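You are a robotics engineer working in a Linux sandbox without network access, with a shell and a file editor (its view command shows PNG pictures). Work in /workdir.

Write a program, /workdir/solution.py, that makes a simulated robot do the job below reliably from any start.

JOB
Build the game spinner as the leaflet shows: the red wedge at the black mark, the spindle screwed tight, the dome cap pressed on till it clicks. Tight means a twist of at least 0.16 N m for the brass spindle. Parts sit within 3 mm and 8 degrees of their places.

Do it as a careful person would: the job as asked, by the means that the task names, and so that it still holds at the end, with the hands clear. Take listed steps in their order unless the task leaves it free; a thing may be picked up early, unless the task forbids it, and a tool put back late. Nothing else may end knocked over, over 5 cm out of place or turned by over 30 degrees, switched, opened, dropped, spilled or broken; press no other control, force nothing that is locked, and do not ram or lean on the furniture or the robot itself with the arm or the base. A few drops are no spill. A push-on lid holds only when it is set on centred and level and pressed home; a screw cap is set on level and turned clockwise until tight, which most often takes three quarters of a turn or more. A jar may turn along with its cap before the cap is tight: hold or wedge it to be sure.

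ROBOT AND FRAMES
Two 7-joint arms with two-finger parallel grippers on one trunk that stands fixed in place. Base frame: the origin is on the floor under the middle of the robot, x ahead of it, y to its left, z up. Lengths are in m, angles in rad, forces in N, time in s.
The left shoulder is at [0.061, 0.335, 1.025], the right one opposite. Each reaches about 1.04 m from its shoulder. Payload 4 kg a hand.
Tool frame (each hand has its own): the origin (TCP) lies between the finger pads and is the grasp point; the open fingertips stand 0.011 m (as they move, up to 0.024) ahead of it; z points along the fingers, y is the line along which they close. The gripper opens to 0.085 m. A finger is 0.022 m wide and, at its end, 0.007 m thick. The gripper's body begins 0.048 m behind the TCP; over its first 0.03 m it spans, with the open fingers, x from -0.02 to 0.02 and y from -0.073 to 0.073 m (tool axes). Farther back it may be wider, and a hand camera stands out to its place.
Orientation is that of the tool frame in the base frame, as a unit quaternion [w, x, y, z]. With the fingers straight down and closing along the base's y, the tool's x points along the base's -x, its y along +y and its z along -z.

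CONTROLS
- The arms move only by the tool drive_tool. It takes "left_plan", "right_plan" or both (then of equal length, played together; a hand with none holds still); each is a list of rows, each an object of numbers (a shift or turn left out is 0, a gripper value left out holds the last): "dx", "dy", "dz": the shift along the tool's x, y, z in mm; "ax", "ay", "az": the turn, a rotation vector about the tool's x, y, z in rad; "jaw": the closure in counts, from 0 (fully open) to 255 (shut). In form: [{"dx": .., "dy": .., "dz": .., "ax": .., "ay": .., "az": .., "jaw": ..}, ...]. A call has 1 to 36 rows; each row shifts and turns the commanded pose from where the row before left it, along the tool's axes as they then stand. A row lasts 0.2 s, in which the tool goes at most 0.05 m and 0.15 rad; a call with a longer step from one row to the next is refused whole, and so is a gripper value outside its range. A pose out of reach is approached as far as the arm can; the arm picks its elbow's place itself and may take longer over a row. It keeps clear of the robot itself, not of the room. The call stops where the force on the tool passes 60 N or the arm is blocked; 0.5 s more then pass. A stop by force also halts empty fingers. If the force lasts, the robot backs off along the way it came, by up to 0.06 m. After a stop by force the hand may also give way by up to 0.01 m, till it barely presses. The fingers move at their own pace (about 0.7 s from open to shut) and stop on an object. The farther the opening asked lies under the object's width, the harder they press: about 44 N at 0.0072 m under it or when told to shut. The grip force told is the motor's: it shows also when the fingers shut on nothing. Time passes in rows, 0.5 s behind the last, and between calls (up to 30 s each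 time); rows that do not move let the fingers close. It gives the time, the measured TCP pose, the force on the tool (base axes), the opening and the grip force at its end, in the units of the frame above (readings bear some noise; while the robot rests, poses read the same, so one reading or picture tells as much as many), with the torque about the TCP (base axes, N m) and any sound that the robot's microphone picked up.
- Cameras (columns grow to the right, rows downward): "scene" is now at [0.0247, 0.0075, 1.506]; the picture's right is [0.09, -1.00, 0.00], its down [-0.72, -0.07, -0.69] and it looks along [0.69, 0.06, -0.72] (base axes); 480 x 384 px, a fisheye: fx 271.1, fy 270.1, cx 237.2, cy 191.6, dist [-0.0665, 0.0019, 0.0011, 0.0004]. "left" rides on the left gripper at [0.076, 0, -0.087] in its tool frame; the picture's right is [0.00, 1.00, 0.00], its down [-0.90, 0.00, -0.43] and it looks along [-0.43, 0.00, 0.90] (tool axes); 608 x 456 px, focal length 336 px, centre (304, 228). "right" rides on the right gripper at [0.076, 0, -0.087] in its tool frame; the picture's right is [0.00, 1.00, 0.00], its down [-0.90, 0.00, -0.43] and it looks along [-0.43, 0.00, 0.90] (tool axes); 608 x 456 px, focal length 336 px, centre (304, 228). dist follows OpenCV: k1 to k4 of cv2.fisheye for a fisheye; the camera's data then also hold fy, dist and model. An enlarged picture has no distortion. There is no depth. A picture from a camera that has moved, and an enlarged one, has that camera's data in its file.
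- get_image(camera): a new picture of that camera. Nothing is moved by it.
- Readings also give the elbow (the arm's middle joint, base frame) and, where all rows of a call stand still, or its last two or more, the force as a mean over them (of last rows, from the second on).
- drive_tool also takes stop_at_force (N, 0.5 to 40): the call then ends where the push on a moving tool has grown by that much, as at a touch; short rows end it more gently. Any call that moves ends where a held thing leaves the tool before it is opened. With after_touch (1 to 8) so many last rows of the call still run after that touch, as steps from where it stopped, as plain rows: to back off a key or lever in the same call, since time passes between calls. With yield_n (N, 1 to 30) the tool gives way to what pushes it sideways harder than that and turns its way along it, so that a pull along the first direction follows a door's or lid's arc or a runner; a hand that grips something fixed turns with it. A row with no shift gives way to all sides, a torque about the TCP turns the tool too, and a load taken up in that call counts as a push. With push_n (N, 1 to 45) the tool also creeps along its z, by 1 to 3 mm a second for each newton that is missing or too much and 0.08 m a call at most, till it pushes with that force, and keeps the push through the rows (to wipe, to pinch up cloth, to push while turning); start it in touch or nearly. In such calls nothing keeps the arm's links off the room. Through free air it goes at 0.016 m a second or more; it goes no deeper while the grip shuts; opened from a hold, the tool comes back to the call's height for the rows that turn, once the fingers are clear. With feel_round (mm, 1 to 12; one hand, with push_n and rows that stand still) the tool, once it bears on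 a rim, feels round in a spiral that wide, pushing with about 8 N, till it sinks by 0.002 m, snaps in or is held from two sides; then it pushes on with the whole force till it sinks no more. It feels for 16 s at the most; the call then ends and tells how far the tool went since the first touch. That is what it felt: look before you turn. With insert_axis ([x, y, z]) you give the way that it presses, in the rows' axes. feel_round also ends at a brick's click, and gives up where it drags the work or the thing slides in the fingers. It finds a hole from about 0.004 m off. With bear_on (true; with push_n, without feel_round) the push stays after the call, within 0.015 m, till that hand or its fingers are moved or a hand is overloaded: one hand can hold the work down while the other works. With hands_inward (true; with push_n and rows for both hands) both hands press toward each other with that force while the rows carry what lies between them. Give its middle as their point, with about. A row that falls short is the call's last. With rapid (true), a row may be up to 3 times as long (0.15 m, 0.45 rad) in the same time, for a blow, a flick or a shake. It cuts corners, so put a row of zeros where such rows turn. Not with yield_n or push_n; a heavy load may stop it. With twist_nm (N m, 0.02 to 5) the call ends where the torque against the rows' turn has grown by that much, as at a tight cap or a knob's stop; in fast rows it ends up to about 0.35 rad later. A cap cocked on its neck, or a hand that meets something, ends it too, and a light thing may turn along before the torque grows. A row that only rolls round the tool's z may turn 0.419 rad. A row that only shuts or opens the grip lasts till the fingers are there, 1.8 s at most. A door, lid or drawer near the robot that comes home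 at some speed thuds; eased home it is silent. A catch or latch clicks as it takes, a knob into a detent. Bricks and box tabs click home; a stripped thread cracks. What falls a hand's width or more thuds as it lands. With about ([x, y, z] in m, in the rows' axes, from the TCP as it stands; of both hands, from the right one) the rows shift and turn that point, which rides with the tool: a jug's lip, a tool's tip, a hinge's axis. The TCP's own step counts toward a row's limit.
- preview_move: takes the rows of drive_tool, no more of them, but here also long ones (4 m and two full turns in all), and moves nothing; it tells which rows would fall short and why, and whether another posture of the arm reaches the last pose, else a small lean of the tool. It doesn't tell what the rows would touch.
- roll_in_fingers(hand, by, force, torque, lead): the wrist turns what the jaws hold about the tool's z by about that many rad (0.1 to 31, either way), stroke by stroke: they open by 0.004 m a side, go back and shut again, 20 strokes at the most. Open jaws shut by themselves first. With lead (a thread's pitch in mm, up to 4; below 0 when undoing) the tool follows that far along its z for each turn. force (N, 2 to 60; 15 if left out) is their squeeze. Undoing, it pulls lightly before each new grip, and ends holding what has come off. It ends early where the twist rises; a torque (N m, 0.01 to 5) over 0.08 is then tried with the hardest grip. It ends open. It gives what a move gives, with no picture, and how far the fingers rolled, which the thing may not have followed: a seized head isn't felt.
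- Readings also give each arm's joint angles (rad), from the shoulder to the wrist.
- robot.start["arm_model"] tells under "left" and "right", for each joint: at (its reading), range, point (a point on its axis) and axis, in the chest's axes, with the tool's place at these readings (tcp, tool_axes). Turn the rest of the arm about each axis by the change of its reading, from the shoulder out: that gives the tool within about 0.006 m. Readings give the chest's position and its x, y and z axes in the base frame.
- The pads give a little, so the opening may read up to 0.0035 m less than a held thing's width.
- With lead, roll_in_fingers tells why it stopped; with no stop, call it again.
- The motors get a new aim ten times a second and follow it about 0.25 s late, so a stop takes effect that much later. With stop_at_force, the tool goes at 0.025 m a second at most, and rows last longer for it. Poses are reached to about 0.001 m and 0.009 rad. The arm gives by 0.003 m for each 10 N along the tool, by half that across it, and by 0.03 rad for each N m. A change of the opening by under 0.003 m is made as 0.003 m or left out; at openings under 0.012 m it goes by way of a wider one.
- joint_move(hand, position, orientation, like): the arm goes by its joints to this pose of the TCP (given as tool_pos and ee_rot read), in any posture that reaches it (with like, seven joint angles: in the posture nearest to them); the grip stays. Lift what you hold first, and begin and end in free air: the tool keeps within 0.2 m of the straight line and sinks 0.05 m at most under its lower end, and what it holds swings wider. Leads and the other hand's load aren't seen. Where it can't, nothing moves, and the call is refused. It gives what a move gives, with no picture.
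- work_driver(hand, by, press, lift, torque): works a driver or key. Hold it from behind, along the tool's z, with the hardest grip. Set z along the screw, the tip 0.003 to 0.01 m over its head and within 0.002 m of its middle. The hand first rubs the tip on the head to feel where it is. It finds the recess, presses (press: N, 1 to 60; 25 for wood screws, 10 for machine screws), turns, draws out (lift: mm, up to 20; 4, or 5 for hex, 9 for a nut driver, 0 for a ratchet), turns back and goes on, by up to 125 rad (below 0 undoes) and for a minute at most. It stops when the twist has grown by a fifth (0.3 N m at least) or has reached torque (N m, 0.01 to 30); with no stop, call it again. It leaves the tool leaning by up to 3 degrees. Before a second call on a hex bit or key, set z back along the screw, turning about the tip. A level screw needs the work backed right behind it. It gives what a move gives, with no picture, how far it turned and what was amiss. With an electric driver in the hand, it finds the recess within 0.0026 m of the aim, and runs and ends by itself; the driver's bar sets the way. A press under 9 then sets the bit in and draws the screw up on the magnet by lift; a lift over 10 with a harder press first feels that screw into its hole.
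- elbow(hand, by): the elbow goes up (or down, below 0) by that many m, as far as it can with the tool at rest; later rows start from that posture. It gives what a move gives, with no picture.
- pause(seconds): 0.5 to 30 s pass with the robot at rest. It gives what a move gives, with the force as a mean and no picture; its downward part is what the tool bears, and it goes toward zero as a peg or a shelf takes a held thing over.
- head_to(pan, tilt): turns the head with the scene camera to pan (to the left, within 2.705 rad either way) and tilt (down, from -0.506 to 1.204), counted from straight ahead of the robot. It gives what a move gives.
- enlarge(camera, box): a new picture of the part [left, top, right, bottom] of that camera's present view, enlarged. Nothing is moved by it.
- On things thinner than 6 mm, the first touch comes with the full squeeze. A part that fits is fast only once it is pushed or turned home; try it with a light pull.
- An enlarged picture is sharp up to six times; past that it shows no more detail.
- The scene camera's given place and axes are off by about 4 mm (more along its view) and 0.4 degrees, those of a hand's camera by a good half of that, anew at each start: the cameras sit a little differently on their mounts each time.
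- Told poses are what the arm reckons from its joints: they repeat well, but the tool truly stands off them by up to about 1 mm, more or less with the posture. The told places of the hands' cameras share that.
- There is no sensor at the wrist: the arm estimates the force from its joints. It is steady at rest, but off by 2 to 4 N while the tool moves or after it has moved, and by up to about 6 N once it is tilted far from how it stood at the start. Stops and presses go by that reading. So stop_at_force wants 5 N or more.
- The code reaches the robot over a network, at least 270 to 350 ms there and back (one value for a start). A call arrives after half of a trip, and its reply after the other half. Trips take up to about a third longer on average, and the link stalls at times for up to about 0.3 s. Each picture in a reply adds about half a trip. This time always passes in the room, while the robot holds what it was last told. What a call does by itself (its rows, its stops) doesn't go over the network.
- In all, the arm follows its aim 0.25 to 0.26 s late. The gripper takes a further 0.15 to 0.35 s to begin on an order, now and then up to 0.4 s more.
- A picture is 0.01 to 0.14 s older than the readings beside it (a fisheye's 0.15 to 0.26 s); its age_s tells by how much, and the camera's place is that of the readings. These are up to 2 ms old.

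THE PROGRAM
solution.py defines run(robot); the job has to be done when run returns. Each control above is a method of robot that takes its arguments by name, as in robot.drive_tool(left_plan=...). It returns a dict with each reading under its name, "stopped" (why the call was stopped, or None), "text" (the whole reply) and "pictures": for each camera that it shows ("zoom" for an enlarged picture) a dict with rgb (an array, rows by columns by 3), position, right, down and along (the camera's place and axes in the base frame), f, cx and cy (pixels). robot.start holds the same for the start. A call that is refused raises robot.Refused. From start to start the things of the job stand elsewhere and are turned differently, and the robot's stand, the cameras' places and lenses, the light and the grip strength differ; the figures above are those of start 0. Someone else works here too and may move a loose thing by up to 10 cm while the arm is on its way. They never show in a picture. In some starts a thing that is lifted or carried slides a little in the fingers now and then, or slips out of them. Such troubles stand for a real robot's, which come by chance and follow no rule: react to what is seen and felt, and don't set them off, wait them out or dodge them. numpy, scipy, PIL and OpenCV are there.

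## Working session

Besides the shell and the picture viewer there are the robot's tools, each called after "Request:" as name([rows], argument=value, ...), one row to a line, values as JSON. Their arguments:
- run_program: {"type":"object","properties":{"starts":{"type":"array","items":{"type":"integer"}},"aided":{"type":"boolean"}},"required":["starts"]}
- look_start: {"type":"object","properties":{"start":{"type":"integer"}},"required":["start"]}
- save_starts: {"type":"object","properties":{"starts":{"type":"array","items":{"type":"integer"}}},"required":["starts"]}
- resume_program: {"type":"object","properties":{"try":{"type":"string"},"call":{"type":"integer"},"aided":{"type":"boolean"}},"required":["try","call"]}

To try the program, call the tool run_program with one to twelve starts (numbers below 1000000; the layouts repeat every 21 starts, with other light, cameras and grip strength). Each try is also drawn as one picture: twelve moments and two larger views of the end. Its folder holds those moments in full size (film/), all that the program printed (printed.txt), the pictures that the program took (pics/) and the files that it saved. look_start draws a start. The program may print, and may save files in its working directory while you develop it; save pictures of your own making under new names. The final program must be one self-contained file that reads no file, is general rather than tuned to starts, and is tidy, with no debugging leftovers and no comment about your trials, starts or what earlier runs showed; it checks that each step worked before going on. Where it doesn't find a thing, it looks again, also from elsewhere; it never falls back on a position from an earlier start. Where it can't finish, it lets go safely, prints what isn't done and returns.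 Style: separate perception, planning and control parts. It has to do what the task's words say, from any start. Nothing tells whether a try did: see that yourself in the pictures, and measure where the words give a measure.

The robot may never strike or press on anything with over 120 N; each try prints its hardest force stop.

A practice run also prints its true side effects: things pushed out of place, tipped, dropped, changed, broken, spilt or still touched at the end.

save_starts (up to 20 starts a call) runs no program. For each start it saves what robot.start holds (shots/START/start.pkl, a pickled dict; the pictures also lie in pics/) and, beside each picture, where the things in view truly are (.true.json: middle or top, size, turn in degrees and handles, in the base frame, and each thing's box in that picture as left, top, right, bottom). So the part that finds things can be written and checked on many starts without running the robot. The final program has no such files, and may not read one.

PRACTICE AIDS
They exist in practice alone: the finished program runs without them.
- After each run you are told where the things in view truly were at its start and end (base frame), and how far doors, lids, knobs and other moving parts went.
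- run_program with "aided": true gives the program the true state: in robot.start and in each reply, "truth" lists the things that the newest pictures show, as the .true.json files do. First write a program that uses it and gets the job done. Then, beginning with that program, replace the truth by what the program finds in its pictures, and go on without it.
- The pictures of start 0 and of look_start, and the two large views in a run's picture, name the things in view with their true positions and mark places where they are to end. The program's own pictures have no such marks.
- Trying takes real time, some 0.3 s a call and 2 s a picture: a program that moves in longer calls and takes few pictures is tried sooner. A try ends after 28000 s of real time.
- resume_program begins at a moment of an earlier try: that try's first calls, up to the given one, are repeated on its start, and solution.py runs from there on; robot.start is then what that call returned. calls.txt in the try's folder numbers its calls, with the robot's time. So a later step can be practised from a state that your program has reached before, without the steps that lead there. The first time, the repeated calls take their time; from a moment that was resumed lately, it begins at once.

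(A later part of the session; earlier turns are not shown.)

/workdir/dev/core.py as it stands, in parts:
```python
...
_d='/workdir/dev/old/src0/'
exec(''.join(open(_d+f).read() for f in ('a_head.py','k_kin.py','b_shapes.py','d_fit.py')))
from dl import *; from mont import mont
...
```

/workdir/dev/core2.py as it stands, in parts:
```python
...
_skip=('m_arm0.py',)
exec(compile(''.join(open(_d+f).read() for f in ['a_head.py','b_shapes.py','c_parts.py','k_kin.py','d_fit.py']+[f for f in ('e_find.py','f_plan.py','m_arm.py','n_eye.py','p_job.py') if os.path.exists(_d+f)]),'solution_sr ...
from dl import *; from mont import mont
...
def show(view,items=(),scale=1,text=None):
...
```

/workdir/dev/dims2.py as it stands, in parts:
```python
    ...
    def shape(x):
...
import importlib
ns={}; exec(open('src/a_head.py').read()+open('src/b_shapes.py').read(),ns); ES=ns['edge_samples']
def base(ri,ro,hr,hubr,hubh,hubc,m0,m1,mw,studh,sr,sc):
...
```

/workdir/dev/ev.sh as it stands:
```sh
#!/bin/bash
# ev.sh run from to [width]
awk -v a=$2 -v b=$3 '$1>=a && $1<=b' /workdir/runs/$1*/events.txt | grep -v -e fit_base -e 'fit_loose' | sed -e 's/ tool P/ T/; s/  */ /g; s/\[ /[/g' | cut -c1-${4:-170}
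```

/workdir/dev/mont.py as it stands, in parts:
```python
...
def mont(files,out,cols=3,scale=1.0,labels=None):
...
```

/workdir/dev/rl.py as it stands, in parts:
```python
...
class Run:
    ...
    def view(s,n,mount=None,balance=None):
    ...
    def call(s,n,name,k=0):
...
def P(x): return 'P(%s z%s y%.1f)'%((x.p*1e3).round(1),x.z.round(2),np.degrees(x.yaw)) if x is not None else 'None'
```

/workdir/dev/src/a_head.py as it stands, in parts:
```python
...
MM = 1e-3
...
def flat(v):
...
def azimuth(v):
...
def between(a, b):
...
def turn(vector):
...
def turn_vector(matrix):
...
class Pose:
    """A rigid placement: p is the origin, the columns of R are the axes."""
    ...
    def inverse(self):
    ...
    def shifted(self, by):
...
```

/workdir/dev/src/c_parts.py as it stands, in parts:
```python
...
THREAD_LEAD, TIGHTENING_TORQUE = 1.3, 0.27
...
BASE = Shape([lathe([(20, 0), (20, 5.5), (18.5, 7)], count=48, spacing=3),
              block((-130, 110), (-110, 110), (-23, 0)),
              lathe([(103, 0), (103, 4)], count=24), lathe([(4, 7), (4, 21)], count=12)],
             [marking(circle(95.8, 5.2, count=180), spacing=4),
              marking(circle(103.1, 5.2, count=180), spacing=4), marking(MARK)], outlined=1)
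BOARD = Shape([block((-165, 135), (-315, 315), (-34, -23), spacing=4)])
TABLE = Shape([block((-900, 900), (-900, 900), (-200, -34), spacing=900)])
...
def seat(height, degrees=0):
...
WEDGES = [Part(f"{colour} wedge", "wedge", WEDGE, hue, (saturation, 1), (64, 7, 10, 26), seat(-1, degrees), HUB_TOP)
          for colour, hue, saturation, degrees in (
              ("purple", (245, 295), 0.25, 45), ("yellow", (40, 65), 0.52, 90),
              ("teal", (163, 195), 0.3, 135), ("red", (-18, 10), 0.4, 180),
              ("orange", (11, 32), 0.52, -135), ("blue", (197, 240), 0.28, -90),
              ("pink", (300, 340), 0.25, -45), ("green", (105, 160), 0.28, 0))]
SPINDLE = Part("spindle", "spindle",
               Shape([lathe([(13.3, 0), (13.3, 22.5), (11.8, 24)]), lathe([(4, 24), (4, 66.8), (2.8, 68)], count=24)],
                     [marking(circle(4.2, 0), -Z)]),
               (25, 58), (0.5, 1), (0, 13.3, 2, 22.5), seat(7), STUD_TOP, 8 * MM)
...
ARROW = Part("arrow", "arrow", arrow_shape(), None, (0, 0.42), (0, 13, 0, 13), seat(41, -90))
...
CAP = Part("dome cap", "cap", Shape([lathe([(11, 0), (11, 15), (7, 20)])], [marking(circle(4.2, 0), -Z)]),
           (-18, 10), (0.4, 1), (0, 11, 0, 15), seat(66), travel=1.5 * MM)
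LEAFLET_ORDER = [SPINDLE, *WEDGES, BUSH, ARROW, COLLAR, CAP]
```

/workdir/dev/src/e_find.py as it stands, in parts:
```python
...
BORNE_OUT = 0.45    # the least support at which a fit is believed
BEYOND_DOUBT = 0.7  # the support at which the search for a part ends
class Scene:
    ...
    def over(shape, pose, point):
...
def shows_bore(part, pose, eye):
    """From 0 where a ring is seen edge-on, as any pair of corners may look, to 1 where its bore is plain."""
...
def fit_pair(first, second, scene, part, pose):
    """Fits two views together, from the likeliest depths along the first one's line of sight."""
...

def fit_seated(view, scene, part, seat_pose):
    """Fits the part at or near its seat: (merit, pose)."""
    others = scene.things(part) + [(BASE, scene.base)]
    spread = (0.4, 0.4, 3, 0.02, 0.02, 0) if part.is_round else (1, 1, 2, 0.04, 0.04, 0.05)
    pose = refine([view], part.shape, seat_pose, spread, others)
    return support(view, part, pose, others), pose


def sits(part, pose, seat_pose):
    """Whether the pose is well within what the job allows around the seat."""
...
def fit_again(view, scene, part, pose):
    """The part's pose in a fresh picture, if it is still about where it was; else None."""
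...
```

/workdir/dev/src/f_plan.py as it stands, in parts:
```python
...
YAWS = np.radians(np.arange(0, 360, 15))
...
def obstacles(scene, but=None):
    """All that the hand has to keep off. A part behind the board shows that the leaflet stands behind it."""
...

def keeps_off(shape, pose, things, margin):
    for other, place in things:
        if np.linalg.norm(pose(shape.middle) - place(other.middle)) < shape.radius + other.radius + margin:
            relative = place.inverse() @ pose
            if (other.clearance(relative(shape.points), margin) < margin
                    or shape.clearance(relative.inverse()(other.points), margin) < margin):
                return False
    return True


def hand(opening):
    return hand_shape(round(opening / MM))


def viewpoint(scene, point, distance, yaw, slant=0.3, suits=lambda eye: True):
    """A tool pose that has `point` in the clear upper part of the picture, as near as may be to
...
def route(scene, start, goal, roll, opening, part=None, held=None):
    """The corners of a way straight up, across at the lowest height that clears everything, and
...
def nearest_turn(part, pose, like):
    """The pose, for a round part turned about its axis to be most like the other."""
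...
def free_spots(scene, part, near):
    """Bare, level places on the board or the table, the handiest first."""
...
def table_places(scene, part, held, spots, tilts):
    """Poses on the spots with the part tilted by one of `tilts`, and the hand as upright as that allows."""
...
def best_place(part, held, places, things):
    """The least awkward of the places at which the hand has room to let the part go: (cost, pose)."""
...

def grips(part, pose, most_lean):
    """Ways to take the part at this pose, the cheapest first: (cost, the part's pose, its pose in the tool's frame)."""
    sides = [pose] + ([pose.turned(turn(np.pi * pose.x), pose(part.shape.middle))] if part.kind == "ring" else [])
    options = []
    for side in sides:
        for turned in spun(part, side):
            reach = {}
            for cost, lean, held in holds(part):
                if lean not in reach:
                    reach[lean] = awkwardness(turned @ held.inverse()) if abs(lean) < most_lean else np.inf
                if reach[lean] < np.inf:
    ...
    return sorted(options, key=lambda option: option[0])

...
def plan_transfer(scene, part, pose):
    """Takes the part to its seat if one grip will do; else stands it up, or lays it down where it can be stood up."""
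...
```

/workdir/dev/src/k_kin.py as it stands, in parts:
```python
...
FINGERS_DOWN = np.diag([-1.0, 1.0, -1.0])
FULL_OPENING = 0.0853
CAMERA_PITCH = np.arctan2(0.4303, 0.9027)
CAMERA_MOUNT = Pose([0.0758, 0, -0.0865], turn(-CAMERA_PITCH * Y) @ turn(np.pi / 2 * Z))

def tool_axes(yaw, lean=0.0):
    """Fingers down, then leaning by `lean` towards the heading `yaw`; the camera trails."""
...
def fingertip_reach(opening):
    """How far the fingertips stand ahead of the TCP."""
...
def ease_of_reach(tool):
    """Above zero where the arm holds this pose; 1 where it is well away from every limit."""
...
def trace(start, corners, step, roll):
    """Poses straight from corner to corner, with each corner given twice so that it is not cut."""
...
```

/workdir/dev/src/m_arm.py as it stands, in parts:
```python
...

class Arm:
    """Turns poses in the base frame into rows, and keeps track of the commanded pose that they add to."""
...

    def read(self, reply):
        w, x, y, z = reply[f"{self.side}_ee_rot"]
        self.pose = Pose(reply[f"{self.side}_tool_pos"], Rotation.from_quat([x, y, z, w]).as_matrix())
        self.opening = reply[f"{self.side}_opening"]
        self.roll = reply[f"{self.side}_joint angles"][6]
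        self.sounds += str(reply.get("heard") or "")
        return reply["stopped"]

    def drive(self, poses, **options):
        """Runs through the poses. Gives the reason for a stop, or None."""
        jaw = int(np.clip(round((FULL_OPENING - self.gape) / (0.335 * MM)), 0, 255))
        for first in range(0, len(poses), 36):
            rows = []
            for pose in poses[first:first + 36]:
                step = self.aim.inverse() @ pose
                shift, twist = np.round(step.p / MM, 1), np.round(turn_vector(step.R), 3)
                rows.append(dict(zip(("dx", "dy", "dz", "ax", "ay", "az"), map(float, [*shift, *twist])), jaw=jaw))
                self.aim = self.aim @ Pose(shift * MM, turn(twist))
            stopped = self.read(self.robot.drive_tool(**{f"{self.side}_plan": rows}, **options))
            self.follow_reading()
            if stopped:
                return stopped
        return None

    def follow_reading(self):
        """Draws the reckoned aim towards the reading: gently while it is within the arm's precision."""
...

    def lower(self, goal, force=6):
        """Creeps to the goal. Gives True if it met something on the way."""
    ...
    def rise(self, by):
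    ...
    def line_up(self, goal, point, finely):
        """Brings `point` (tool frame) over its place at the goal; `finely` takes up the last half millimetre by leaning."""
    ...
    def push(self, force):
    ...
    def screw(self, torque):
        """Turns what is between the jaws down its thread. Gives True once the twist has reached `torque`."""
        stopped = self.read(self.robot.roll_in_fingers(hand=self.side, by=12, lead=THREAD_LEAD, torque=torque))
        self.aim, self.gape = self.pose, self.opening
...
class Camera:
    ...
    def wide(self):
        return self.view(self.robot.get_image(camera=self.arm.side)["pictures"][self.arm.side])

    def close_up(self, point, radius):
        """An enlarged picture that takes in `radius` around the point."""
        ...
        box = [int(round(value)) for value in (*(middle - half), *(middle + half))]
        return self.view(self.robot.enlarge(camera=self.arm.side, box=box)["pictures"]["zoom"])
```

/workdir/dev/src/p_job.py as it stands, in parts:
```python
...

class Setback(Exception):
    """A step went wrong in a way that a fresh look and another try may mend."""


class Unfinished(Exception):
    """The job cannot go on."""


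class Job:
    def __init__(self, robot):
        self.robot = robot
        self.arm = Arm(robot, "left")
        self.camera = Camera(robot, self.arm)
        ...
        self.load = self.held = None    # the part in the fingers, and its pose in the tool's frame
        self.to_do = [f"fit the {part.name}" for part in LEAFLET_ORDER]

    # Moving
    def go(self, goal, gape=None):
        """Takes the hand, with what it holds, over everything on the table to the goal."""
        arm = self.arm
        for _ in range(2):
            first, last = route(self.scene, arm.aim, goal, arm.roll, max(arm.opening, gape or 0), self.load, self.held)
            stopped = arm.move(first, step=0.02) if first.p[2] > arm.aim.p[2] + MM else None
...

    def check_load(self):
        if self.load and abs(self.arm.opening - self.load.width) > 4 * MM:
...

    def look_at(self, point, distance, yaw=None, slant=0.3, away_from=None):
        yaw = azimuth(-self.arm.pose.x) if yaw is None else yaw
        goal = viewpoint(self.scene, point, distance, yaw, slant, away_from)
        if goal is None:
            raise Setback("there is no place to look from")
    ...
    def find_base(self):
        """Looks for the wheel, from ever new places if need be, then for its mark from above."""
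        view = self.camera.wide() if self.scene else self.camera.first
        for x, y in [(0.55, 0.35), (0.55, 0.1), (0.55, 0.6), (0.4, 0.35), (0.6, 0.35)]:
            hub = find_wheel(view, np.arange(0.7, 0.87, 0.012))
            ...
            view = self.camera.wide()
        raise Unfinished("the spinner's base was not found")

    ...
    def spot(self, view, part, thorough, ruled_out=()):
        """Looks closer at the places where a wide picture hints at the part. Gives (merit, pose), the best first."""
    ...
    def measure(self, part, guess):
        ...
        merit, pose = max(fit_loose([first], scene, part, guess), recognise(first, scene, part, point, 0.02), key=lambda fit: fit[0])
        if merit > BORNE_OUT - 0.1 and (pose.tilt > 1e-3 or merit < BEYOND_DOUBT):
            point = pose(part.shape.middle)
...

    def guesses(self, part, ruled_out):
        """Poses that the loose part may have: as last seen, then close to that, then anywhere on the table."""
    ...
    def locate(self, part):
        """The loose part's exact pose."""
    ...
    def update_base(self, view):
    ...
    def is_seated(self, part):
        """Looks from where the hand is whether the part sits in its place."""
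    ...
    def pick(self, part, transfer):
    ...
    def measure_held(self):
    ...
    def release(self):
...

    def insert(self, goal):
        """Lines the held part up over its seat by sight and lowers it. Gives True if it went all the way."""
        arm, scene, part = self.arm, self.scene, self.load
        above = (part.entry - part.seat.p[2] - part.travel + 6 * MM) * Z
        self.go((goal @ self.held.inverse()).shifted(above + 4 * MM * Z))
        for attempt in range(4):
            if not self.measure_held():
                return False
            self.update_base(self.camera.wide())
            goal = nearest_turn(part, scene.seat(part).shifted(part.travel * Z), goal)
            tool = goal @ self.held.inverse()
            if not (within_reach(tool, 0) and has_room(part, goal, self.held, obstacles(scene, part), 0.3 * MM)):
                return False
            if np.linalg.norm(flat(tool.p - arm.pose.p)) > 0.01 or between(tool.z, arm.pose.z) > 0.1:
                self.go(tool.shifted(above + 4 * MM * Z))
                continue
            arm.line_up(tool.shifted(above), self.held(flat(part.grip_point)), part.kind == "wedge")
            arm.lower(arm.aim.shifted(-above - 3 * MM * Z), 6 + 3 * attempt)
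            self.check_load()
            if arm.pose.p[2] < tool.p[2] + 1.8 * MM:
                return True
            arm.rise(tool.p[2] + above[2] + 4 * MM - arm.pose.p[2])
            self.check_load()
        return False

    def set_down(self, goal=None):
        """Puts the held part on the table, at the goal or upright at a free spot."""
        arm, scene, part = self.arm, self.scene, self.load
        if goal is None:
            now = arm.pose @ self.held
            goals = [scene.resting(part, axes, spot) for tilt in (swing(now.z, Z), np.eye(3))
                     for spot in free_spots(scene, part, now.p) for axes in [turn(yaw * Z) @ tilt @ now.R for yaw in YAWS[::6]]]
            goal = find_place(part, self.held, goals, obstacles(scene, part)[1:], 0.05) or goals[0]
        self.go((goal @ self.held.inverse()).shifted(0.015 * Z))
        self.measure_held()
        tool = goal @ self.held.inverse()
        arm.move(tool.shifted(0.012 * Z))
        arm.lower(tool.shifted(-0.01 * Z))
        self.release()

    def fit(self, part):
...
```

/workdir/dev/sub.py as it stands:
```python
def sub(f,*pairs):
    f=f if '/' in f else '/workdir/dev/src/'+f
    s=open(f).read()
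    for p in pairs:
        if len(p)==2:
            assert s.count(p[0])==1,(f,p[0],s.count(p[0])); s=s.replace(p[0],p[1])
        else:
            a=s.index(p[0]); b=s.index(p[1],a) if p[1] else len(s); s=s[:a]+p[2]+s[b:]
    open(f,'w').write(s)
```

```bash
cd /workdir/dev; ./ev.sh 015_start12 178 250 190 | grep -v recognise | head -60
```

```text
 179 pick ['red wedge'] -> None T([643.3 541.2 810.4] z[0.01 -0. -1. ] y179.0) open 14.0
 182 fit_held ['red wedge'] -> P([64.2 -1.3 34.2] z[0.01 -0.01 -1. ] y178.6) (0.0s)
 184 line_up [] -> None T([590.2 369.3 830.8] z[0.01 0. -1. ] y-1.3) open 14.0
 185 lower [] -> True T([590.1 368.8 817.1] z[0.01 0. -1. ] y-1.3) open 14.0
 185 insert [] -> True T([590.1 368.8 817.1] z[0.01 0. -1. ] y-1.3) open 14.0
 189 fit_seated ['red wedge'] -> (0.000, P([653.9 369.6 782.3] z[0. -0.03 1. ] y179.9)) (0.0s)
 189 is_seated ['red wedge'] -> False T([590.3 369.1 849.3] z[0.01 0. -1. ] y-1.3) open 26.4
 193 fit_pair ['red wedge'] -> (0.448, P([654.6 367.7 783.6] z[0. 0.03 1. ] y179.7)) (1.2s)
 193 measure ['red wedge'] -> None T([591.7 379.7 925.5] z[-0.01 0.02 -1. ] y-61.5) open 26.4
 195 sightings ['red wedge'] -> ([597. 370. 796.], [574. 381. 796.], [597. 386. 796.], [585. 360. 796.], [612. 363. 796.], [610. 419. 796.], [603. 321. 796.], [633. 384. 796.]) (5.1s)
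 200 fit_pair ['red wedge'] -> (0.393, P([654.6 367.6 785. ] z[-0.02 -0.04 1. ] y179.6)) (0.9s)
 200 measure ['red wedge'] -> None T([604.6 378.6 923.8] z[0.01 0.02 -1. ] y-121.4) open 26.4
 202 sightings ['red wedge'] -> ([595. 370. 796.], [577. 360. 796.], [582. 381. 796.], [610. 419. 796.], [616. 401. 796.], [603. 321. 796.], [635. 375. 796.], [647. 401. 796.]) (4.0s)
 208 fit_pair ['red wedge'] -> (0.384, P([654.6 367.7 785. ] z[-0.01 0.02 1. ] y179.8)) (0.9s)
 208 measure ['red wedge'] -> None T([606.6 376.6 924. ] z[0.02 0.02 -1. ] y-136.9) open 26.4
 210 sightings ['red wedge'] -> ([599. 370. 796.], [581. 379. 796.], [581. 360. 796.], [610. 419. 796.], [603. 319. 796.], [621. 379. 796.], [617. 361. 796.], [589. 424. 796.], [613. 396. 79
 216 fit_pair ['red wedge'] -> (0.365, P([653.8 365.8 790. ] z[-0. -0.01 1. ] y179.8)) (0.9s)
 216 measure ['red wedge'] -> None T([607.6 374.9 922.8] z[0.02 0.02 -1. ] y-148.2) open 26.4
 221 fit_pair ['red wedge'] -> (0.662, P([653.9 367.8 785.8] z[-0. 0.03 1. ] y179.8)) (0.8s)
 221 measure ['red wedge'] -> P([653.9 367.8 785.8] z[-0. 0.03 1. ] y179.8) T([607.7 362.5 925. ] z[0.02 -0.01 -1. ] y151.5) open 26.4
 221 locate ['red wedge'] -> P([653.9 367.8 785.8] z[-0. 0.03 1. ] y179.8) T([607.7 362.5 925. ] z[0.02 -0.01 -1. ] y151.5) open 26.4
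 221 plan_transfer ['red wedge'] -> T(src P([653.9 367.8 785.8] z[-0. 0.03 1. ] y179.8) held P([-45.3 -45.3 34.3] z[-0. 0. -1.] y45.0) goal P([654.4 369.2 782.7] z[0. 0. 1.] y-180.0) True) (
 224 fit_again ['red wedge'] -> P([653.5 366.8 785.9] z[-0. 0.03 1. ] y179.4) (0.0s)
 226 lower [] -> False T([589.4 368.7 819.8] z[0. -0.03 -1. ] y-135.5) open 26.4
 228 pick ['red wedge'] -> None T([588.9 368.2 835.4] z[0. -0.03 -1. ] y-135.5) open 14.0
 231 fit_held ['red wedge'] -> P([-46.6 -44.9 34.5] z[0.02 -0.01 -1. ] y44.5) (0.0s)
 235 line_up [] -> None T([591.5 368.2 831.9] z[-0.03 -0.02 -1. ] y-135.4) open 14.0
 236 lower [] -> True T([591. 368.7 825.6] z[-0.03 -0.02 -1. ] y-135.4) open 14.0
 238 fit_held ['red wedge'] -> P([-48.6 -44.4 32. ] z[0.09 -0. -1. ] y43.7) (0.7s)
 242 line_up [] -> None T([590.9 369.8 832.7] z[-0.07 -0.07 -0.99] y-136.5) open 14.0
 243 lower [] -> True T([590.5 369.3 823.5] z[-0.07 -0.07 -0.99] y-136.5) open 14.0
 245 fit_held ['red wedge'] -> P([-49.9 -45.2 23.9] z[0.32 0.01 -0.95] y46.3) (0.6s)
 249 fit_held ['red wedge'] -> P([-48.9 -45.8 26.6] z[0.2 0. -0.98] y46.4) (0.8s)
```

```bash
cd /workdir/dev; cat mont.py; cat > t13.py <<'E'
from rl import *
r=Run('015_start12')
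a,res=r.call(189,'fit_seated'); v,sc,part,sp=a
print(fit_seated(*a)[0],P(fit_seated(*a)[1]), P(sp))
ims=[show(v,[(part.shape,sp)]),show(r.view(193)),show(r.view(221)),show(r.view(182))]
cv2.imwrite('m.png',np.vstack([np.hstack(ims[:2]),np.hstack(ims[2:])]))
E
python3 t13.py
```

```text
import sys,cv2,numpy as np
def mont(files,out,cols=3,scale=1.0,labels=None):
    ims=[cv2.imread(f) if isinstance(f,str) else f for f in files]
    h=max(i.shape[0] for i in ims); w=max(i.shape[1] for i in ims)
    rows=(len(ims)+cols-1)//cols
    M=np.zeros((rows*h,cols*w,3),np.uint8)
    for k,i in enumerate(ims):
        r,c=divmod(k,cols); M[r*h:r*h+i.shape[0],c*w:c*w+i.shape[1]]=i
        lab=labels[k] if labels else (files[k][-28:] if isinstance(files[k],str) else '')
        cv2.putText(M,str(lab),(c*w+4,r*h+16),0,0.5,(0,0,0),3); cv2.putText(M,str(lab),(c*w+4,r*h+16),0,0.5,(0,255,255),1)
    if scale!=1: M=cv2.resize(M,None,fx=scale,fy=scale,interpolation=cv2.INTER_AREA if scale<1 else cv2.INTER_CUBIC)
    cv2.imwrite(out,M)
if __name__=='__main__':
    mont(sys.argv[4:],sys.argv[1],int(sys.argv[2]),float(sys.argv[3]))
0.8357448566221618 P([654.  369.6 782.3] z[ 0.   -0.03  1.  ] y179.9) P([654.4 369.2 782.7] z[0. 0. 1.] y-180.0)
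```

View /workdir/dev/m.png

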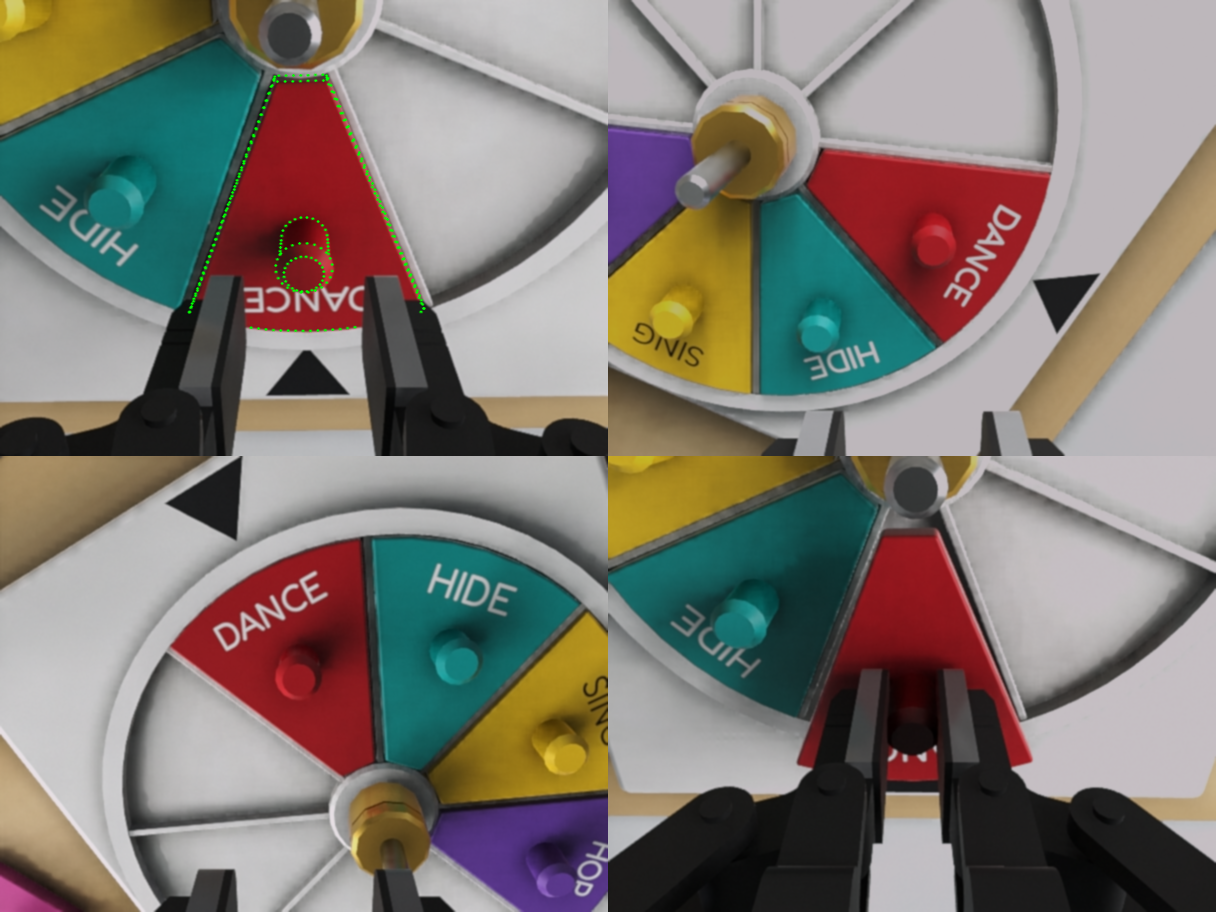

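```bash
cd /workdir/dev; cat > t13.py <<'E'
from rl import *
ims=[]
for name,ns in (('015_start16',(113,169,200,550)),('015_start12',(357,))):
    r=Run(name)
    for n in ns:
        a,res=r.call(n,'fit_again'); v,sc,part,sp=a
        q=fit_again(*a); print(name,n,part.name,P(sp),P(q))
        ims.append(show(v,[(part.shape,sp)]))
mont(ims,'m.png',3,0.7)
E
python3 t13.py
```

```text
015_start16 113 purple wedge P([604.  371.5 787.1] z[ 0.03 -0.02  1.  ] y45.0) P([604.9 370.2 787.2] z[ 0.03 -0.02  1.  ] y45.6)
015_start16 169 yellow wedge P([604.7 368.4 789.4] z[0.02 0.02 1.  ] y89.9) None
015_start16 200 yellow wedge P([606.6 368.  791.9] z[0.   0.04 1.  ] y90.2) P([606.4 370.2 791.9] z[0.   0.04 1.  ] y90.2)
015_start16 550 arrow P([480.  592.3 760.9] z[0. 0. 1.] y-90.0) None
015_start12 357 orange wedge P([579.  637.2 760.8] z[-0. -0.  1.] y0.2) None
```

View /workdir/dev/m.png

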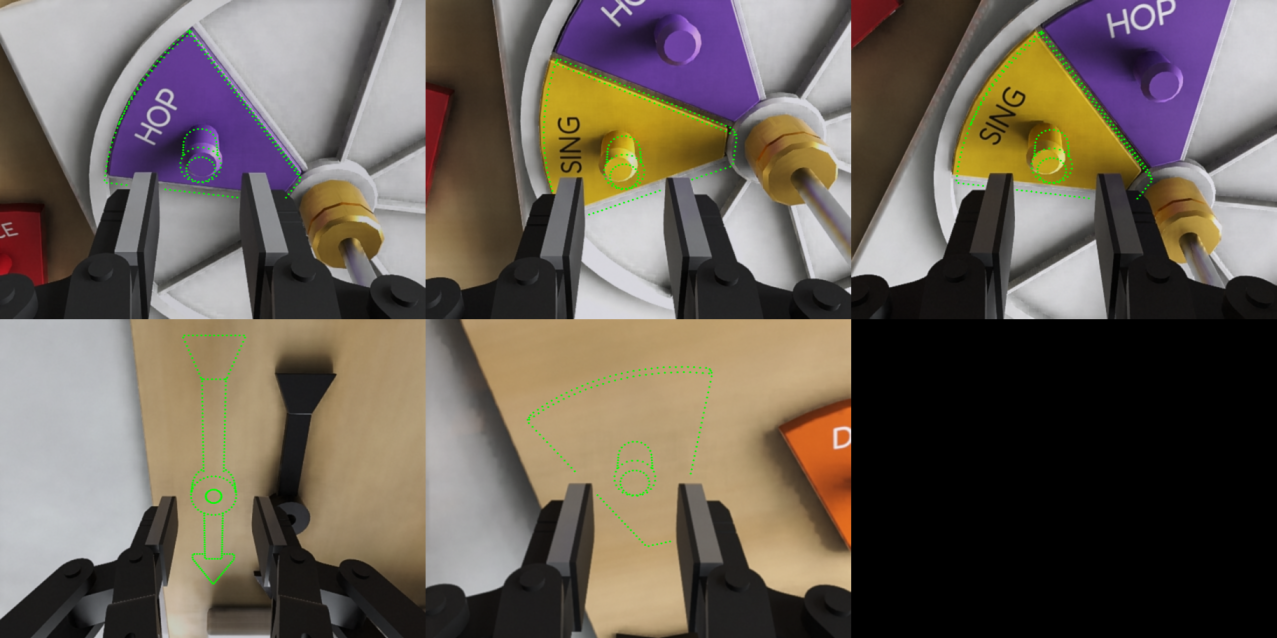

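```bash
cd /workdir/dev; cat > t13.py <<'E'
from rl import *
for name in ('015_start16','015_start12','015_start7','015_start0'):
    r=Run(name)
    for c in r.calls:
        if c[1]=='fit_seated':
            a,res=r.call(c[0],'fit_seated'); m,p=fit_seated(*a); d=a[3].inverse()@p
            print(name[4:],c[0],a[2].name[:6],'old %.2f new %.2f'%(res[0],m),((p(a[2].shape.middle)-a[3](a[2].shape.middle))*1e3).round(1),'%.3f'%p.tilt,sits(a[2],p,a[3]))
        if c[1]=='fit_pair':
            a,res=r.call(c[0],'fit_pair'); 
            if a[3].kind=='wedge' and np.linalg.norm(a[4].p-a[2].base.p)<0.02:
                m,p=fit_pair(*a); print('     pair',c[0],'old %.2f new %.2f'%(res[0],m),((p.p-a[2].seat(a[3]).p)*1e3).round(1),'%.3f'%p.tilt)
E
python3 t13.py | sed 's/  */ /g'
```

```text
start16 72 spindl old 0.93 new 0.93 [ 0. 0.1 -0.2] 0.003 True
start16 84 spindl old 0.92 new 0.92 [-0.2 0.1 0.2] 0.003 True
start16 107 purple old 0.00 new 0.87 [-0.1 -0.8 -0.8] 0.011 True
 pair 111 old 0.53 new 0.84 [-0.5 -0.6 0.7] 0.024
 pair 117 old 0.47 new 0.85 [-0.1 -0.3 -0.6] 0.000
start16 135 purple old 0.00 new 0.86 [-1.2 -1.1 -1.6] 0.007 False
 pair 139 old 0.81 new 0.80 [-0.4 -0.9 -0.1] 0.000
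start16 141 purple old 0.88 new 0.86 [-0.1 -0.1 0.6] 0.011 True
start16 163 yellow old 0.76 new 0.76 [ 0.2 -0.8 1.8] 0.012 False
 pair 167 old 0.64 new 0.86 [ 0.2 0.2 -0.1] 0.000
 pair 173 old 0.88 new 0.92 [ 0. 0.3 -0.6] 0.000
start16 175 yellow old 0.00 new 0.95 [0.2 0.2 0.2] 0.012 True
 pair 186 old 0.81 new 0.79 [0.4 0.4 0.1] 0.000
start16 188 yellow old 0.00 new 0.99 [0.3 0.3 0.1] 0.011 True
 pair 192 old 0.82 new 0.79 [ 0.3 -0.1 0.3] 0.000
start16 194 yellow old 0.00 new 0.94 [0.2 0.2 0.1] 0.012 True
 pair 198 old 0.54 new 0.86 [ 0.2 0.4 -0.2] 0.000
 pair 204 old 0.89 new 0.90 [0.2 0. 1. ] 0.017
start16 206 yellow old 0.00 new 0.96 [ 0.1 0.4 -0.3] 0.012 True
 pair 210 old 0.86 new 0.96 [0.4 0.4 0.8] 0.011
start16 212 yellow old 0.90 new 0.90 [ 0.4 -0.2 1.5] 0.016 True
start16 233 teal w old 0.87 new 0.81 [-0.3 0.6 -1.1] 0.019 True
start16 260 red we old 0.86 new 0.83 [ 0.3 -0.1 -0.3] 0.008 True
start16 279 orange old 0.73 new 0.74 [0.6 0.5 2.3] 0.009 False
 pair 283 old 0.75 new 0.68 [-0.2 -0.8 0.1] 0.000
start16 285 orange old 0.89 new 0.88 [ 0.2 -0.5 1.1] 0.012 True
start16 306 blue w old 0.86 new 0.85 [0.1 0.2 0.3] 0.004 True
start16 327 pink w old 0.00 new 0.79 [ 0.3 0.1 -0.2] 0.002 True
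 pair 331 old 0.86 new 0.80 [ 0.2 -0.5 -1.7] 0.023
start16 333 pink w old 0.92 new 0.65 [ 0.1 -0. -0.1] 0.017 True
start16 352 green old 0.94 new 0.94 [ 0.2 -0.5 0.4] 0.002 True
start16 544 bush old 0.89 new 0.89 [-0.2 0.3 1. ] 0.003 True
start16 573 arrow old 0.93 new 0.93 [0.1 0.1 0.5] 0.007 True
start12 94 spindl old 0.93 new 0.93 [ 0.1 -0. -0. ] 0.003 True
start12 106 spindl old 0.89 new 0.89 [-0.1 -0. 0.4] 0.001 True
start12 129 purple old 0.87 new 0.87 [-0.4 -0.7 0.7] 0.005 True
start12 150 yellow old 0.90 new 0.91 [ 0.1 -0.8 1. ] 0.010 True
start12 171 teal w old 0.90 new 0.90 [ 0.1 -0.2 0.2] 0.016 True
start12 189 red we old 0.00 new 0.84 [-0.4 0.2 -0.2] 0.030 True
 pair 193 old 0.45 new 0.52 [-0.3 -0.9 -0.4] 0.000
 pair 200 old 0.39 new 0.45 [-0.2 -0.5 -0.2] 0.000
 pair 208 old 0.38 new 0.55 [-0.4 -0.3 -0.4] 0.000
 pair 216 old 0.37 new 0.36 [-0.6 -3.4 7.4] 0.008
 pair 221 old 0.66 new 0.56 [-0.9 -0.3 -0.2] 0.026
start12 345 red we old 0.00 new 0.83 [-0.1 0.1 -0.1] 0.031 True
 pair 349 old 0.53 new 0.77 [-0.8 -0.3 -2.1] 0.013
start12 351 red we old 0.71 new 0.85 [-0.5 0.2 -1.6] 0.021 True
start12 386 orange old 0.69 new 0.69 [0.4 0.4 1.8] 0.004 False
 pair 390 old 0.33 new 0.86 [-0.7 -0.1 -0.4] 0.000
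 pair 406 old 0.87 new 0.88 [-0.5 -0.4 0.6] 0.011
start12 408 orange old 0.93 new 0.93 [-0.6 -0.8 1.5] 0.010 True
start12 429 blue w old 0.83 new 0.83 [-0.3 -0.3 0.5] 0.013 True
start12 459 pink w old 0.75 new 0.82 [ 0.2 -0.7 -1.3] 0.016 True
start12 481 green old 0.61 new 0.62 [ 0.2 -0.7 0.3] 0.011 True
start12 502 bush old 0.92 new 0.92 [-0.2 0.2 0.9] 0.001 True
start12 521 arrow old 0.89 new 0.89 [-0.1 -0.1 0.5] 0.003 True
start12 541 collar old 0.94 new 0.94 [-0.1 -0.2 -0.1] 0.006 True
start12 560 dome c old 0.95 new 0.95 [-0.4 0. -0.5] 0.004 True
start7 82 spindl old 0.91 new 0.91 [-0. -0.2 -0.1] 0.002 True
start7 94 spindl old 0.93 new 0.93 [-0.1 0.1 0.5] 0.001 True
start7 115 purple old 0.00 new 0.88 [ 0.1 0.1 -0.5] 0.024 True
 pair 119 old 0.86 new 0.84 [ 0.5 0.1 -0.4] 0.000
start7 121 purple old 0.95 new 0.95 [0.7 0.2 1. ] 0.006 True
start7 139 yellow old 0.86 new 0.86 [-0.3 -0.6 2.1] 0.006 False
 pair 143 old 0.62 new 0.89 [-0.7 0.4 -0. ] 0.000
start7 145 yellow old 0.00 new 0.95 [-0.2 0.5 -0.3] 0.009 True
 pair 150 old 0.84 new 0.90 [-0.7 0.4 -0.1] 0.000
start7 152 yellow old 0.88 new 0.88 [-0.7 0.2 0.7] 0.028 True
start7 173 teal w old 0.85 new 0.85 [0.3 0. 1. ] 0.001 True
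start7 192 red we old 0.90 new 0.91 [ 0.4 -0.1 1. ] 0.012 True
start7 212 orange old 0.83 new 0.87 [-0. 0.5 1.6] 0.003 True
 pair 216 old 0.90 new 0.90 [-0.4 0.2 0.6] 0.005
start7 218 orange old 0.95 new 0.95 [-0.6 -0.1 0.3] 0.002 True
start7 238 blue w old 0.92 new 0.92 [-0.1 -0.3 0.5] 0.001 True
start7 259 pink w old 0.90 new 0.90 [-0.2 0.5 0.3] 0.009 True
start7 279 green old 0.94 new 0.94 [-0.1 0.1 0.8] 0.012 True
start7 299 bush old 0.97 new 0.97 [ 0.3 -0.3 1.1] 0.001 True
start7 318 arrow old 0.91 new 0.91 [0. 0.4 0.7] 0.005 True
start7 337 collar old 0.90 new 0.90 [ 0.2 -0.5 0.6] 0.002 True
start7 356 dome c old 0.97 new 0.97 [ 0.1 -0.1 -0.2] 0.002 True
start0 85 spindl old 0.77 new 0.77 [ 0.2 -0.1 0.1] 0.001 True
start0 97 spindl old 0.80 new 0.80 [0.1 0.1 0.5] 0.002 True
start0 118 purple old 0.88 new 0.90 [-0.3 -0. 0.5] 0.002 True
start0 143 yellow old 0.72 new 0.75 [ 0. -0.9 2.3] 0.015 False
 pair 147 old 0.54 new 0.53 [-0.9 0.3 0.2] 0.000
start0 149 yellow old 0.67 new 0.66 [-0.5 0. 1.3] 0.006 True
start0 172 teal w old 0.83 new 0.83 [0. 0.7 2. ] 0.030 False
 pair 176 old 0.58 new 0.65 [-0.4 -1. -0.3] 0.000
start0 178 teal w old 0.00 new 0.80 [-0.7 -0.4 -0.5] 0.021 True
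 pair 182 old 0.71 new 0.73 [-0.8 0.2 -1.2] 0.016
start0 184 teal w old 0.86 new 0.85 [ 0.4 -0.2 1.2] 0.026 True
start0 202 red we old 0.78 new 0.79 [-0.1 -0.2 0.3] 0.001 True
start0 222 orange old 0.68 new 0.69 [ 0.4 -0.3 0.1] 0.017 True
start0 241 blue w old 0.63 new 0.78 [-0.1 0.2 -1. ] 0.004 True
start0 260 pink w old 0.79 new 0.79 [-0.1 -0. 0.2] 0.003 True
start0 281 green old 0.84 new 0.84 [-0.2 -0.3 0.7] 0.014 True
start0 302 bush old 0.99 new 0.99 [-0.6 0.3 1.2] 0.006 True
start0 321 arrow old 0.84 new 0.84 [-0.4 -0.4 0.3] 0.006 True
start0 341 collar old 0.98 new 0.98 [-0.2 0.1 0. ] 0.007 True
start0 360 dome c old 0.96 new 0.96 [-0.1 -0. -0.2] 0.005 True
```

```bash
cd /workdir/dev; cp -r src src_ctx3; python3 - <<'E'
from sub import sub
sub('m_arm.py',
("class Arm:",'''class Setback(Exception):
    """A step went wrong in a way that a fresh look and another try may mend."""


def ask(robot, control, **arguments):
    try:
        return getattr(robot, control)(**arguments)
    except robot.Refused as refusal:
        raise Setback(f"{control} was refused: {refusal}") from refusal


class Arm:'''),
("    def read(self, reply):","    def follow_reading",'''    def read(self, reply):
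        w, x, y, z = reply[f"{self.side}_ee_rot"]
        self.pose = Pose(reply[f"{self.side}_tool_pos"], Rotation.from_quat([x, y, z, w]).as_matrix())
        self.opening = reply[f"{self.side}_opening"]
        self.bend, self.roll = reply[f"{self.side}_joint angles"][5:]
        self.sounds += str(reply.get("heard") or "")
        return reply["stopped"]

    def drive(self, poses, **options):
        """Runs through the poses. Gives the reason for a stop, or None."""
        jaw = int(np.clip(round((FULL_OPENING - self.gape) / (0.335 * MM)), 0, 255))
        for first in range(0, len(poses), 36):
            aim, rows = self.aim, []
            for pose in poses[first:first + 36]:
                step = aim.inverse() @ pose
                shift, twist = np.round(step.p / MM, 1), np.round(turn_vector(step.R), 3)
                rows.append(dict(zip(("dx", "dy", "dz", "ax", "ay", "az"), map(float, [*shift, *twist])), jaw=jaw))
                aim = aim @ Pose(shift * MM, turn(twist))
            stopped = self.read(ask(self.robot, "drive_tool", **{f"{self.side}_plan": rows}, **options))
            self.follow_reading(aim)
            if stopped:
                return stopped
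        return None

'''),
("    def follow_reading","    def lower",'''    def follow_reading(self, aim):
        """Draws the reckoned aim towards the reading: gently while it is within the arm's precision."""
        miss, twist = self.pose.p - aim.p, turn_vector(self.pose.R @ aim.R.T)
        self.aim = Pose(aim.p + miss - 0.85 * np.clip(miss, -0.7 * MM, 0.7 * MM),
                        turn(twist - 0.85 * np.clip(twist, -0.007, 0.007)) @ aim.R)

    def move(self, *corners, step=0.04):
        return self.drive(trace(self.aim, corners, step, self.roll))

    def unfold(self):
        """Rises clear of the table and goes back to the posture in which the arm began."""
        self.rise(max(0.02, CLEAR_HEIGHT - self.pose.p[2]))
        position, orientation, joints = (
            list(self.robot.start[f"{self.side}_{name}"]) for name in ("tool_pos", "ee_rot", "joint angles"))
        self.read(ask(self.robot, "joint_move", hand=self.side, position=position, orientation=orientation, like=joints))
        self.aim = self.pose

'''),
("self.robot.roll_in_fingers(hand=self.side,","ask(self.robot, \"roll_in_fingers\", hand=self.side,"),
("self.robot.get_image(camera=self.arm.side)","ask(self.robot, \"get_image\", camera=self.arm.side)"),
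("self.robot.enlarge(camera=self.arm.side,","ask(self.robot, \"enlarge\", camera=self.arm.side,"),
)
sub('k_kin.py',("FULL_OPENING = 0.0853\n","FULL_OPENING = 0.0853\nCLEAR_HEIGHT = 1.05\n"))
sub('f_plan.py',("def grips(part",'''def place_to_rest(scene, part, held, near):
    """Where to put down a part that is in the hand: upright if that can be done, else lying."""
    spots, things = free_spots(scene, part, near), obstacles(scene, part)[2:]
    places = (best_place(part, held, table_places(scene, part, held, spots, tilts), things)[1]
              for tilts in (part.safe_tilts, [np.pi / 2]))
    return next(filter(None, places), None)


def grips(part'''))
sub('e_find.py',("def fit_seated(",'''def is_grounded(scene, part, pose):
    """Whether the part at this pose touches something, and sinks into neither table nor board."""
    ground = [(TABLE, scene.board), (BOARD, scene.board)]
    return (keeps_off(part.shape, pose, ground, -3 * MM)
            and not keeps_off(part.shape, pose, ground + [(BASE, scene.base)] + scene.things(part), 3 * MM))


def fit_seated('''))
# move keeps_off to the shapes
s=open('src/f_plan.py').read(); a=s.index('def keeps_off'); b=s.index('def hand(')
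fn=s[a:b]; open('src/f_plan.py','w').write(s[:a]+s[b:])
open('src/b_shapes.py','a').write('\n\n'+fn.rstrip()+'\n')
E
tail -20 src/b_shapes.py; head -5 src/c_parts.py
```

```text
        near = points[np.all((points > self.low - most) & (points < self.high + most), axis=1)]
        return min([most] + [solid.clearance(near).min() for solid in self.solids if len(near)])

    def seen_edges(self, eye):
        """Indices of the contours and creases that are seen from `eye`."""
        sight = eye - self.points
        first, second = (self.first * sight).sum(1) > 0, (self.second * sight).sum(1) > 0
        index = np.flatnonzero((first ^ second) | (self.sharp & first & second))
        return index[~self.hides(self.points[index], eye, -0.12 * MM)]



def keeps_off(shape, pose, things, margin):
    for other, place in things:
        if np.linalg.norm(pose(shape.middle) - place(other.middle)) < shape.radius + other.radius + margin:
            relative = place.inverse() @ pose
            if (other.clearance(relative(shape.points), margin) < margin
                    or shape.clearance(relative.inverse()(other.points), margin) < margin):
                return False
    return True

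# --------------------------------------------------------------------------------------
# The kit and its leaflet. The base's frame lies in the wheel's middle, on the pockets'
# floor, with x pointing away from the black mark.
# --------------------------------------------------------------------------------------
```

```bash
cd /workdir/dev; python3 - <<'E'
from sub import sub
sub('p_job.py',
('''class Setback(Exception):
    """A step went wrong in a way that a fresh look and another try may mend."""


class Unfinished(Exception):
    """The job cannot go on."""
''','''def persist(step, tries, *arguments):
    """Repeats a step until it ends without a setback; the last setback is passed on."""
    for _ in range(tries - 1):
        with suppress(Setback):
            return step(*arguments)
    return step(*arguments)
'''),
('''        self.to_do = [f"fit the {part.name}" for part in LEAFLET_ORDER]\n''',''),
("        for _ in range(2):\n            first, last = route","    def check_load",'''        for attempt in range(3):
            if attempt == 2 or arm.bend < 0.1:
                arm.unfold()
            first, *corners = route(self.scene, arm.aim, goal, arm.roll, max(arm.opening, gape or 0), self.load, self.held)
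            stopped = arm.move(first, step=0.02) if first.p[2] > arm.aim.p[2] + MM else None
            arm.gape = arm.gape if gape is None else gape
            stopped = stopped or arm.move(*corners, goal)
            self.check_load()
            if not stopped and np.linalg.norm(arm.pose.p - goal.p) < 0.01 and between(arm.pose.x, goal.x) < 0.1:
                return
            arm.rise(0.03)
        raise Setback("the arm did not get to its goal")

'''),
("    def look_at(","        if goal is None:",'''    def look_at(self, point, distance, yaw=None, slant=0.3, suits=lambda eye: True):
        yaw = azimuth(-self.arm.pose.x) if yaw is None else yaw
        goal = viewpoint(self.scene, point, distance, yaw, slant, suits)
'''),
('raise Unfinished("the spinner\'s base was not found")','raise Setback("the spinner\'s base was not found")'),
("        view = self.camera.wide() if self.scene else self.camera.first\n","        view = self.camera.wide()\n"),
("        if merit > BORNE_OUT - 0.1 and","    def guesses",'''        if merit < BORNE_OUT - 0.1:
            return None
        if merit > BEYOND_DOUBT and pose.tilt < 1e-3:
            return pose
        point, first_eye = pose(part.shape.middle), first.camera.p
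        self.look_at(point, 0.22, suits=lambda eye: (
            np.linalg.norm(eye - first_eye) > 0.06 and max(shows_bore(part, pose, e) for e in (eye, first_eye)) > 0.9))
        second = self.camera.close_up(point, part.shape.radius + 0.025)
        merit, pose = fit_pair(first, second, scene, part, pose)
        return pose if merit > BORNE_OUT + 0.05 and is_grounded(scene, part, pose) else None

'''),
("    def insert(",None,'''    def insert(self, goal):
        """Lines the held part up over its seat by sight, and lowers it into place."""
        arm, scene, part = self.arm, self.scene, self.load
        depth = part.entry - part.seat.p[2] - part.travel
        above, slack = (depth + 6 * MM) * Z, max(1.8 * MM, depth / 4) * Z
        self.go((goal @ self.held.inverse()).shifted(above + 4 * MM * Z))
        for attempt in range(4):
            if not self.measure_held():
                raise Setback("the part is not seen in the fingers")
            self.update_base(self.camera.wide())
            goal = nearest_turn(part, scene.seat(part).shifted(part.travel * Z), goal)
            tool = goal @ self.held.inverse()
            if ease_of_reach(tool) < -0.1 or not keeps_off(hand(part.gape), tool.shifted(slack), obstacles(scene, part), 0):
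                raise Setback("the part has shifted too far in the fingers")
            if np.linalg.norm(flat(tool.p - arm.pose.p)) > 0.01 or between(tool.z, arm.pose.z) > 0.1:
                self.go(tool.shifted(above + 4 * MM * Z))
                continue
            arm.line_up(tool.shifted(above), self.held(flat(part.grip_point)), part.kind == "wedge")
            arm.lower(arm.aim.shifted(-above - 3 * MM * Z), 6 + 2 * attempt)
            self.check_load()
            if arm.pose.p[2] < tool.p[2] + slack[2]:
                return
            arm.rise(tool.p[2] + above[2] + 4 * MM - arm.pose.p[2])
            self.check_load()
        raise Setback("the part does not go into its place")

    def set_down(self, goal=None):
        """Puts the held part on the table, at the goal or at a free spot."""
        arm = self.arm
        goal = goal or place_to_rest(self.scene, self.load, self.held, arm.pose.p)
        if goal is None:
            raise Setback("there is no place to put the part down")
        self.go((goal @ self.held.inverse()).shifted(0.015 * Z))
        self.measure_held()
        tool = goal @ self.held.inverse()
        arm.move(tool.shifted(0.012 * Z))
        arm.lower(tool.shifted(-0.01 * Z))
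        self.release()

    # The steps of the leaflet

    def fit(self, part):
        """Brings the part to its seat from wherever it is, by way of the table if it has to be turned over."""
        scene = self.scene
        if self.load:
            self.set_down()
        for _ in range(4):
            pose = self.locate(part)
            if not sits(part, pose, scene.seat(part).shifted(part.travel * Z)):
                transfer = plan_transfer(scene, part, pose)
                if transfer is None:
                    raise Setback("the fingers cannot get at the part")
                self.pick(part, transfer)
                if not transfer.seating:
                    self.set_down(transfer.goal)
                    continue
                self.insert(transfer.goal)
                self.release()
                if not self.is_seated(part):
                    continue
            del scene.loose[part]
            scene.fitted.append(part)
            return
        raise Setback("the part does not sit in its place")

    def hover_over_pin(self, height, lift, gape):
        """Brings the upright hand `lift` above that height on the spindle's axis. Gives the tool's pose at the height."""
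        axes = max((tool_axes(yaw) for yaw in YAWS), key=lambda axes: (
            round(ease_of_reach(Pose(self.scene.base(height * Z), axes)), 1), axes[:, 0] @ self.arm.pose.x))
        for _ in range(3):
            self.go(Pose(self.scene.base((height + lift) * Z), axes), gape)
            self.update_base(self.camera.wide())
            tool = Pose(self.scene.base(height * Z), axes)
            if np.linalg.norm(flat(tool.p - self.arm.pose.p)) < 5 * MM:
                self.arm.move(tool.shifted(lift * Z))
                return tool
        raise Setback("the base does not stay in its place")

    def tighten_spindle(self):
        arm = self.arm
        tool = self.hover_over_pin(SPINDLE.seat.p[2] + SPINDLE.travel + 0.03, 0.075, SPINDLE.gape)
        arm.move(tool.shifted(0.03 * Z))
        arm.lower(tool, 8)
        in_a_row = 0
        for _ in range(9):
            in_a_row = in_a_row + 1 if arm.screw(TIGHTENING_TORQUE) else 0
            if in_a_row == 2:
                break
        arm.rise(0.06)
        if in_a_row < 2 or not self.is_seated(SPINDLE):
            raise Setback("the spindle is not screwed down tight")

    def press_cap(self):
        arm, top = self.arm, CAP.seat.p[2] + CAP.travel + CAP.shape.high[2]
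        for force in (20, 32, 45):
            if "snap" not in arm.sounds:
                tool = self.hover_over_pin(top + fingertip_reach(0), 0.02, 0)
                arm.move(tool.shifted(5 * MM * Z), step=0.01)
                arm.lower(arm.aim.shifted(-9 * MM * Z))
                arm.push(force)
                arm.rise(0.02)
        if "snap" not in arm.sounds:
            raise Setback("the dome cap has not clicked")

    def inspect(self):
        """Looks from up to three sides until every part that shows on the finished spinner is seen in its place."""
        doubtful = [*WEDGES, ARROW, CAP]
        for yaw in azimuth(-self.arm.pose.x) + np.array([0, 2, -2]):
            self.look_at(self.scene.base.p, 0.26, yaw, 0.15)
            doubtful = [part for part in doubtful if not self.is_seated(part)]
            if not doubtful:
                return
        raise Setback("not seen in its place: " + ", ".join(part.name for part in doubtful))

    def steps(self):
        """What there is to do: (description, action, tries, its arguments)."""
        fits = [(f"fit the {part.name}", self.fit, 6, part) for part in LEAFLET_ORDER]
        return [("find the base", self.set_up, 3), ("look over the parts", self.survey, 2),
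                fits[0], ("screw the spindle tight", self.tighten_spindle, 2), *fits[1:],
                ("press the dome cap on", self.press_cap, 2), ("check the spinner", self.inspect, 1)]

    def withdraw(self):
        """Puts down whatever is still in the fingers, and takes the hand clear."""
        with suppress(Setback):
            if self.load:
                persist(self.set_down, 2)
        with suppress(Setback):
            if self.load:
                self.arm.lower(self.arm.aim.shifted(-0.35 * Z))
                self.release()
            self.arm.rise(max(0.02, CLEAR_HEIGHT - self.arm.pose.p[2]))


def run(robot):
    job = Job(robot)
    to_do = job.steps()
    try:
        while to_do:
            persist(*to_do[0][1:])
            to_do.pop(0)
    except Setback as setback:
        print(f"Stopped: {setback}. Not done: {', '.join(step[0] for step in to_do)}.")
    job.withdraw()
'''),
)
E
grep -n "sounds" src/*.py
```

```text
src/m_arm.py:22:        self.robot, self.side, self.sounds = robot, side, ""
src/m_arm.py:31:        self.sounds += str(reply.get("heard") or "")
src/p_job.py:317:            if "snap" not in arm.sounds:
src/p_job.py:323:        if "snap" not in arm.sounds:
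```

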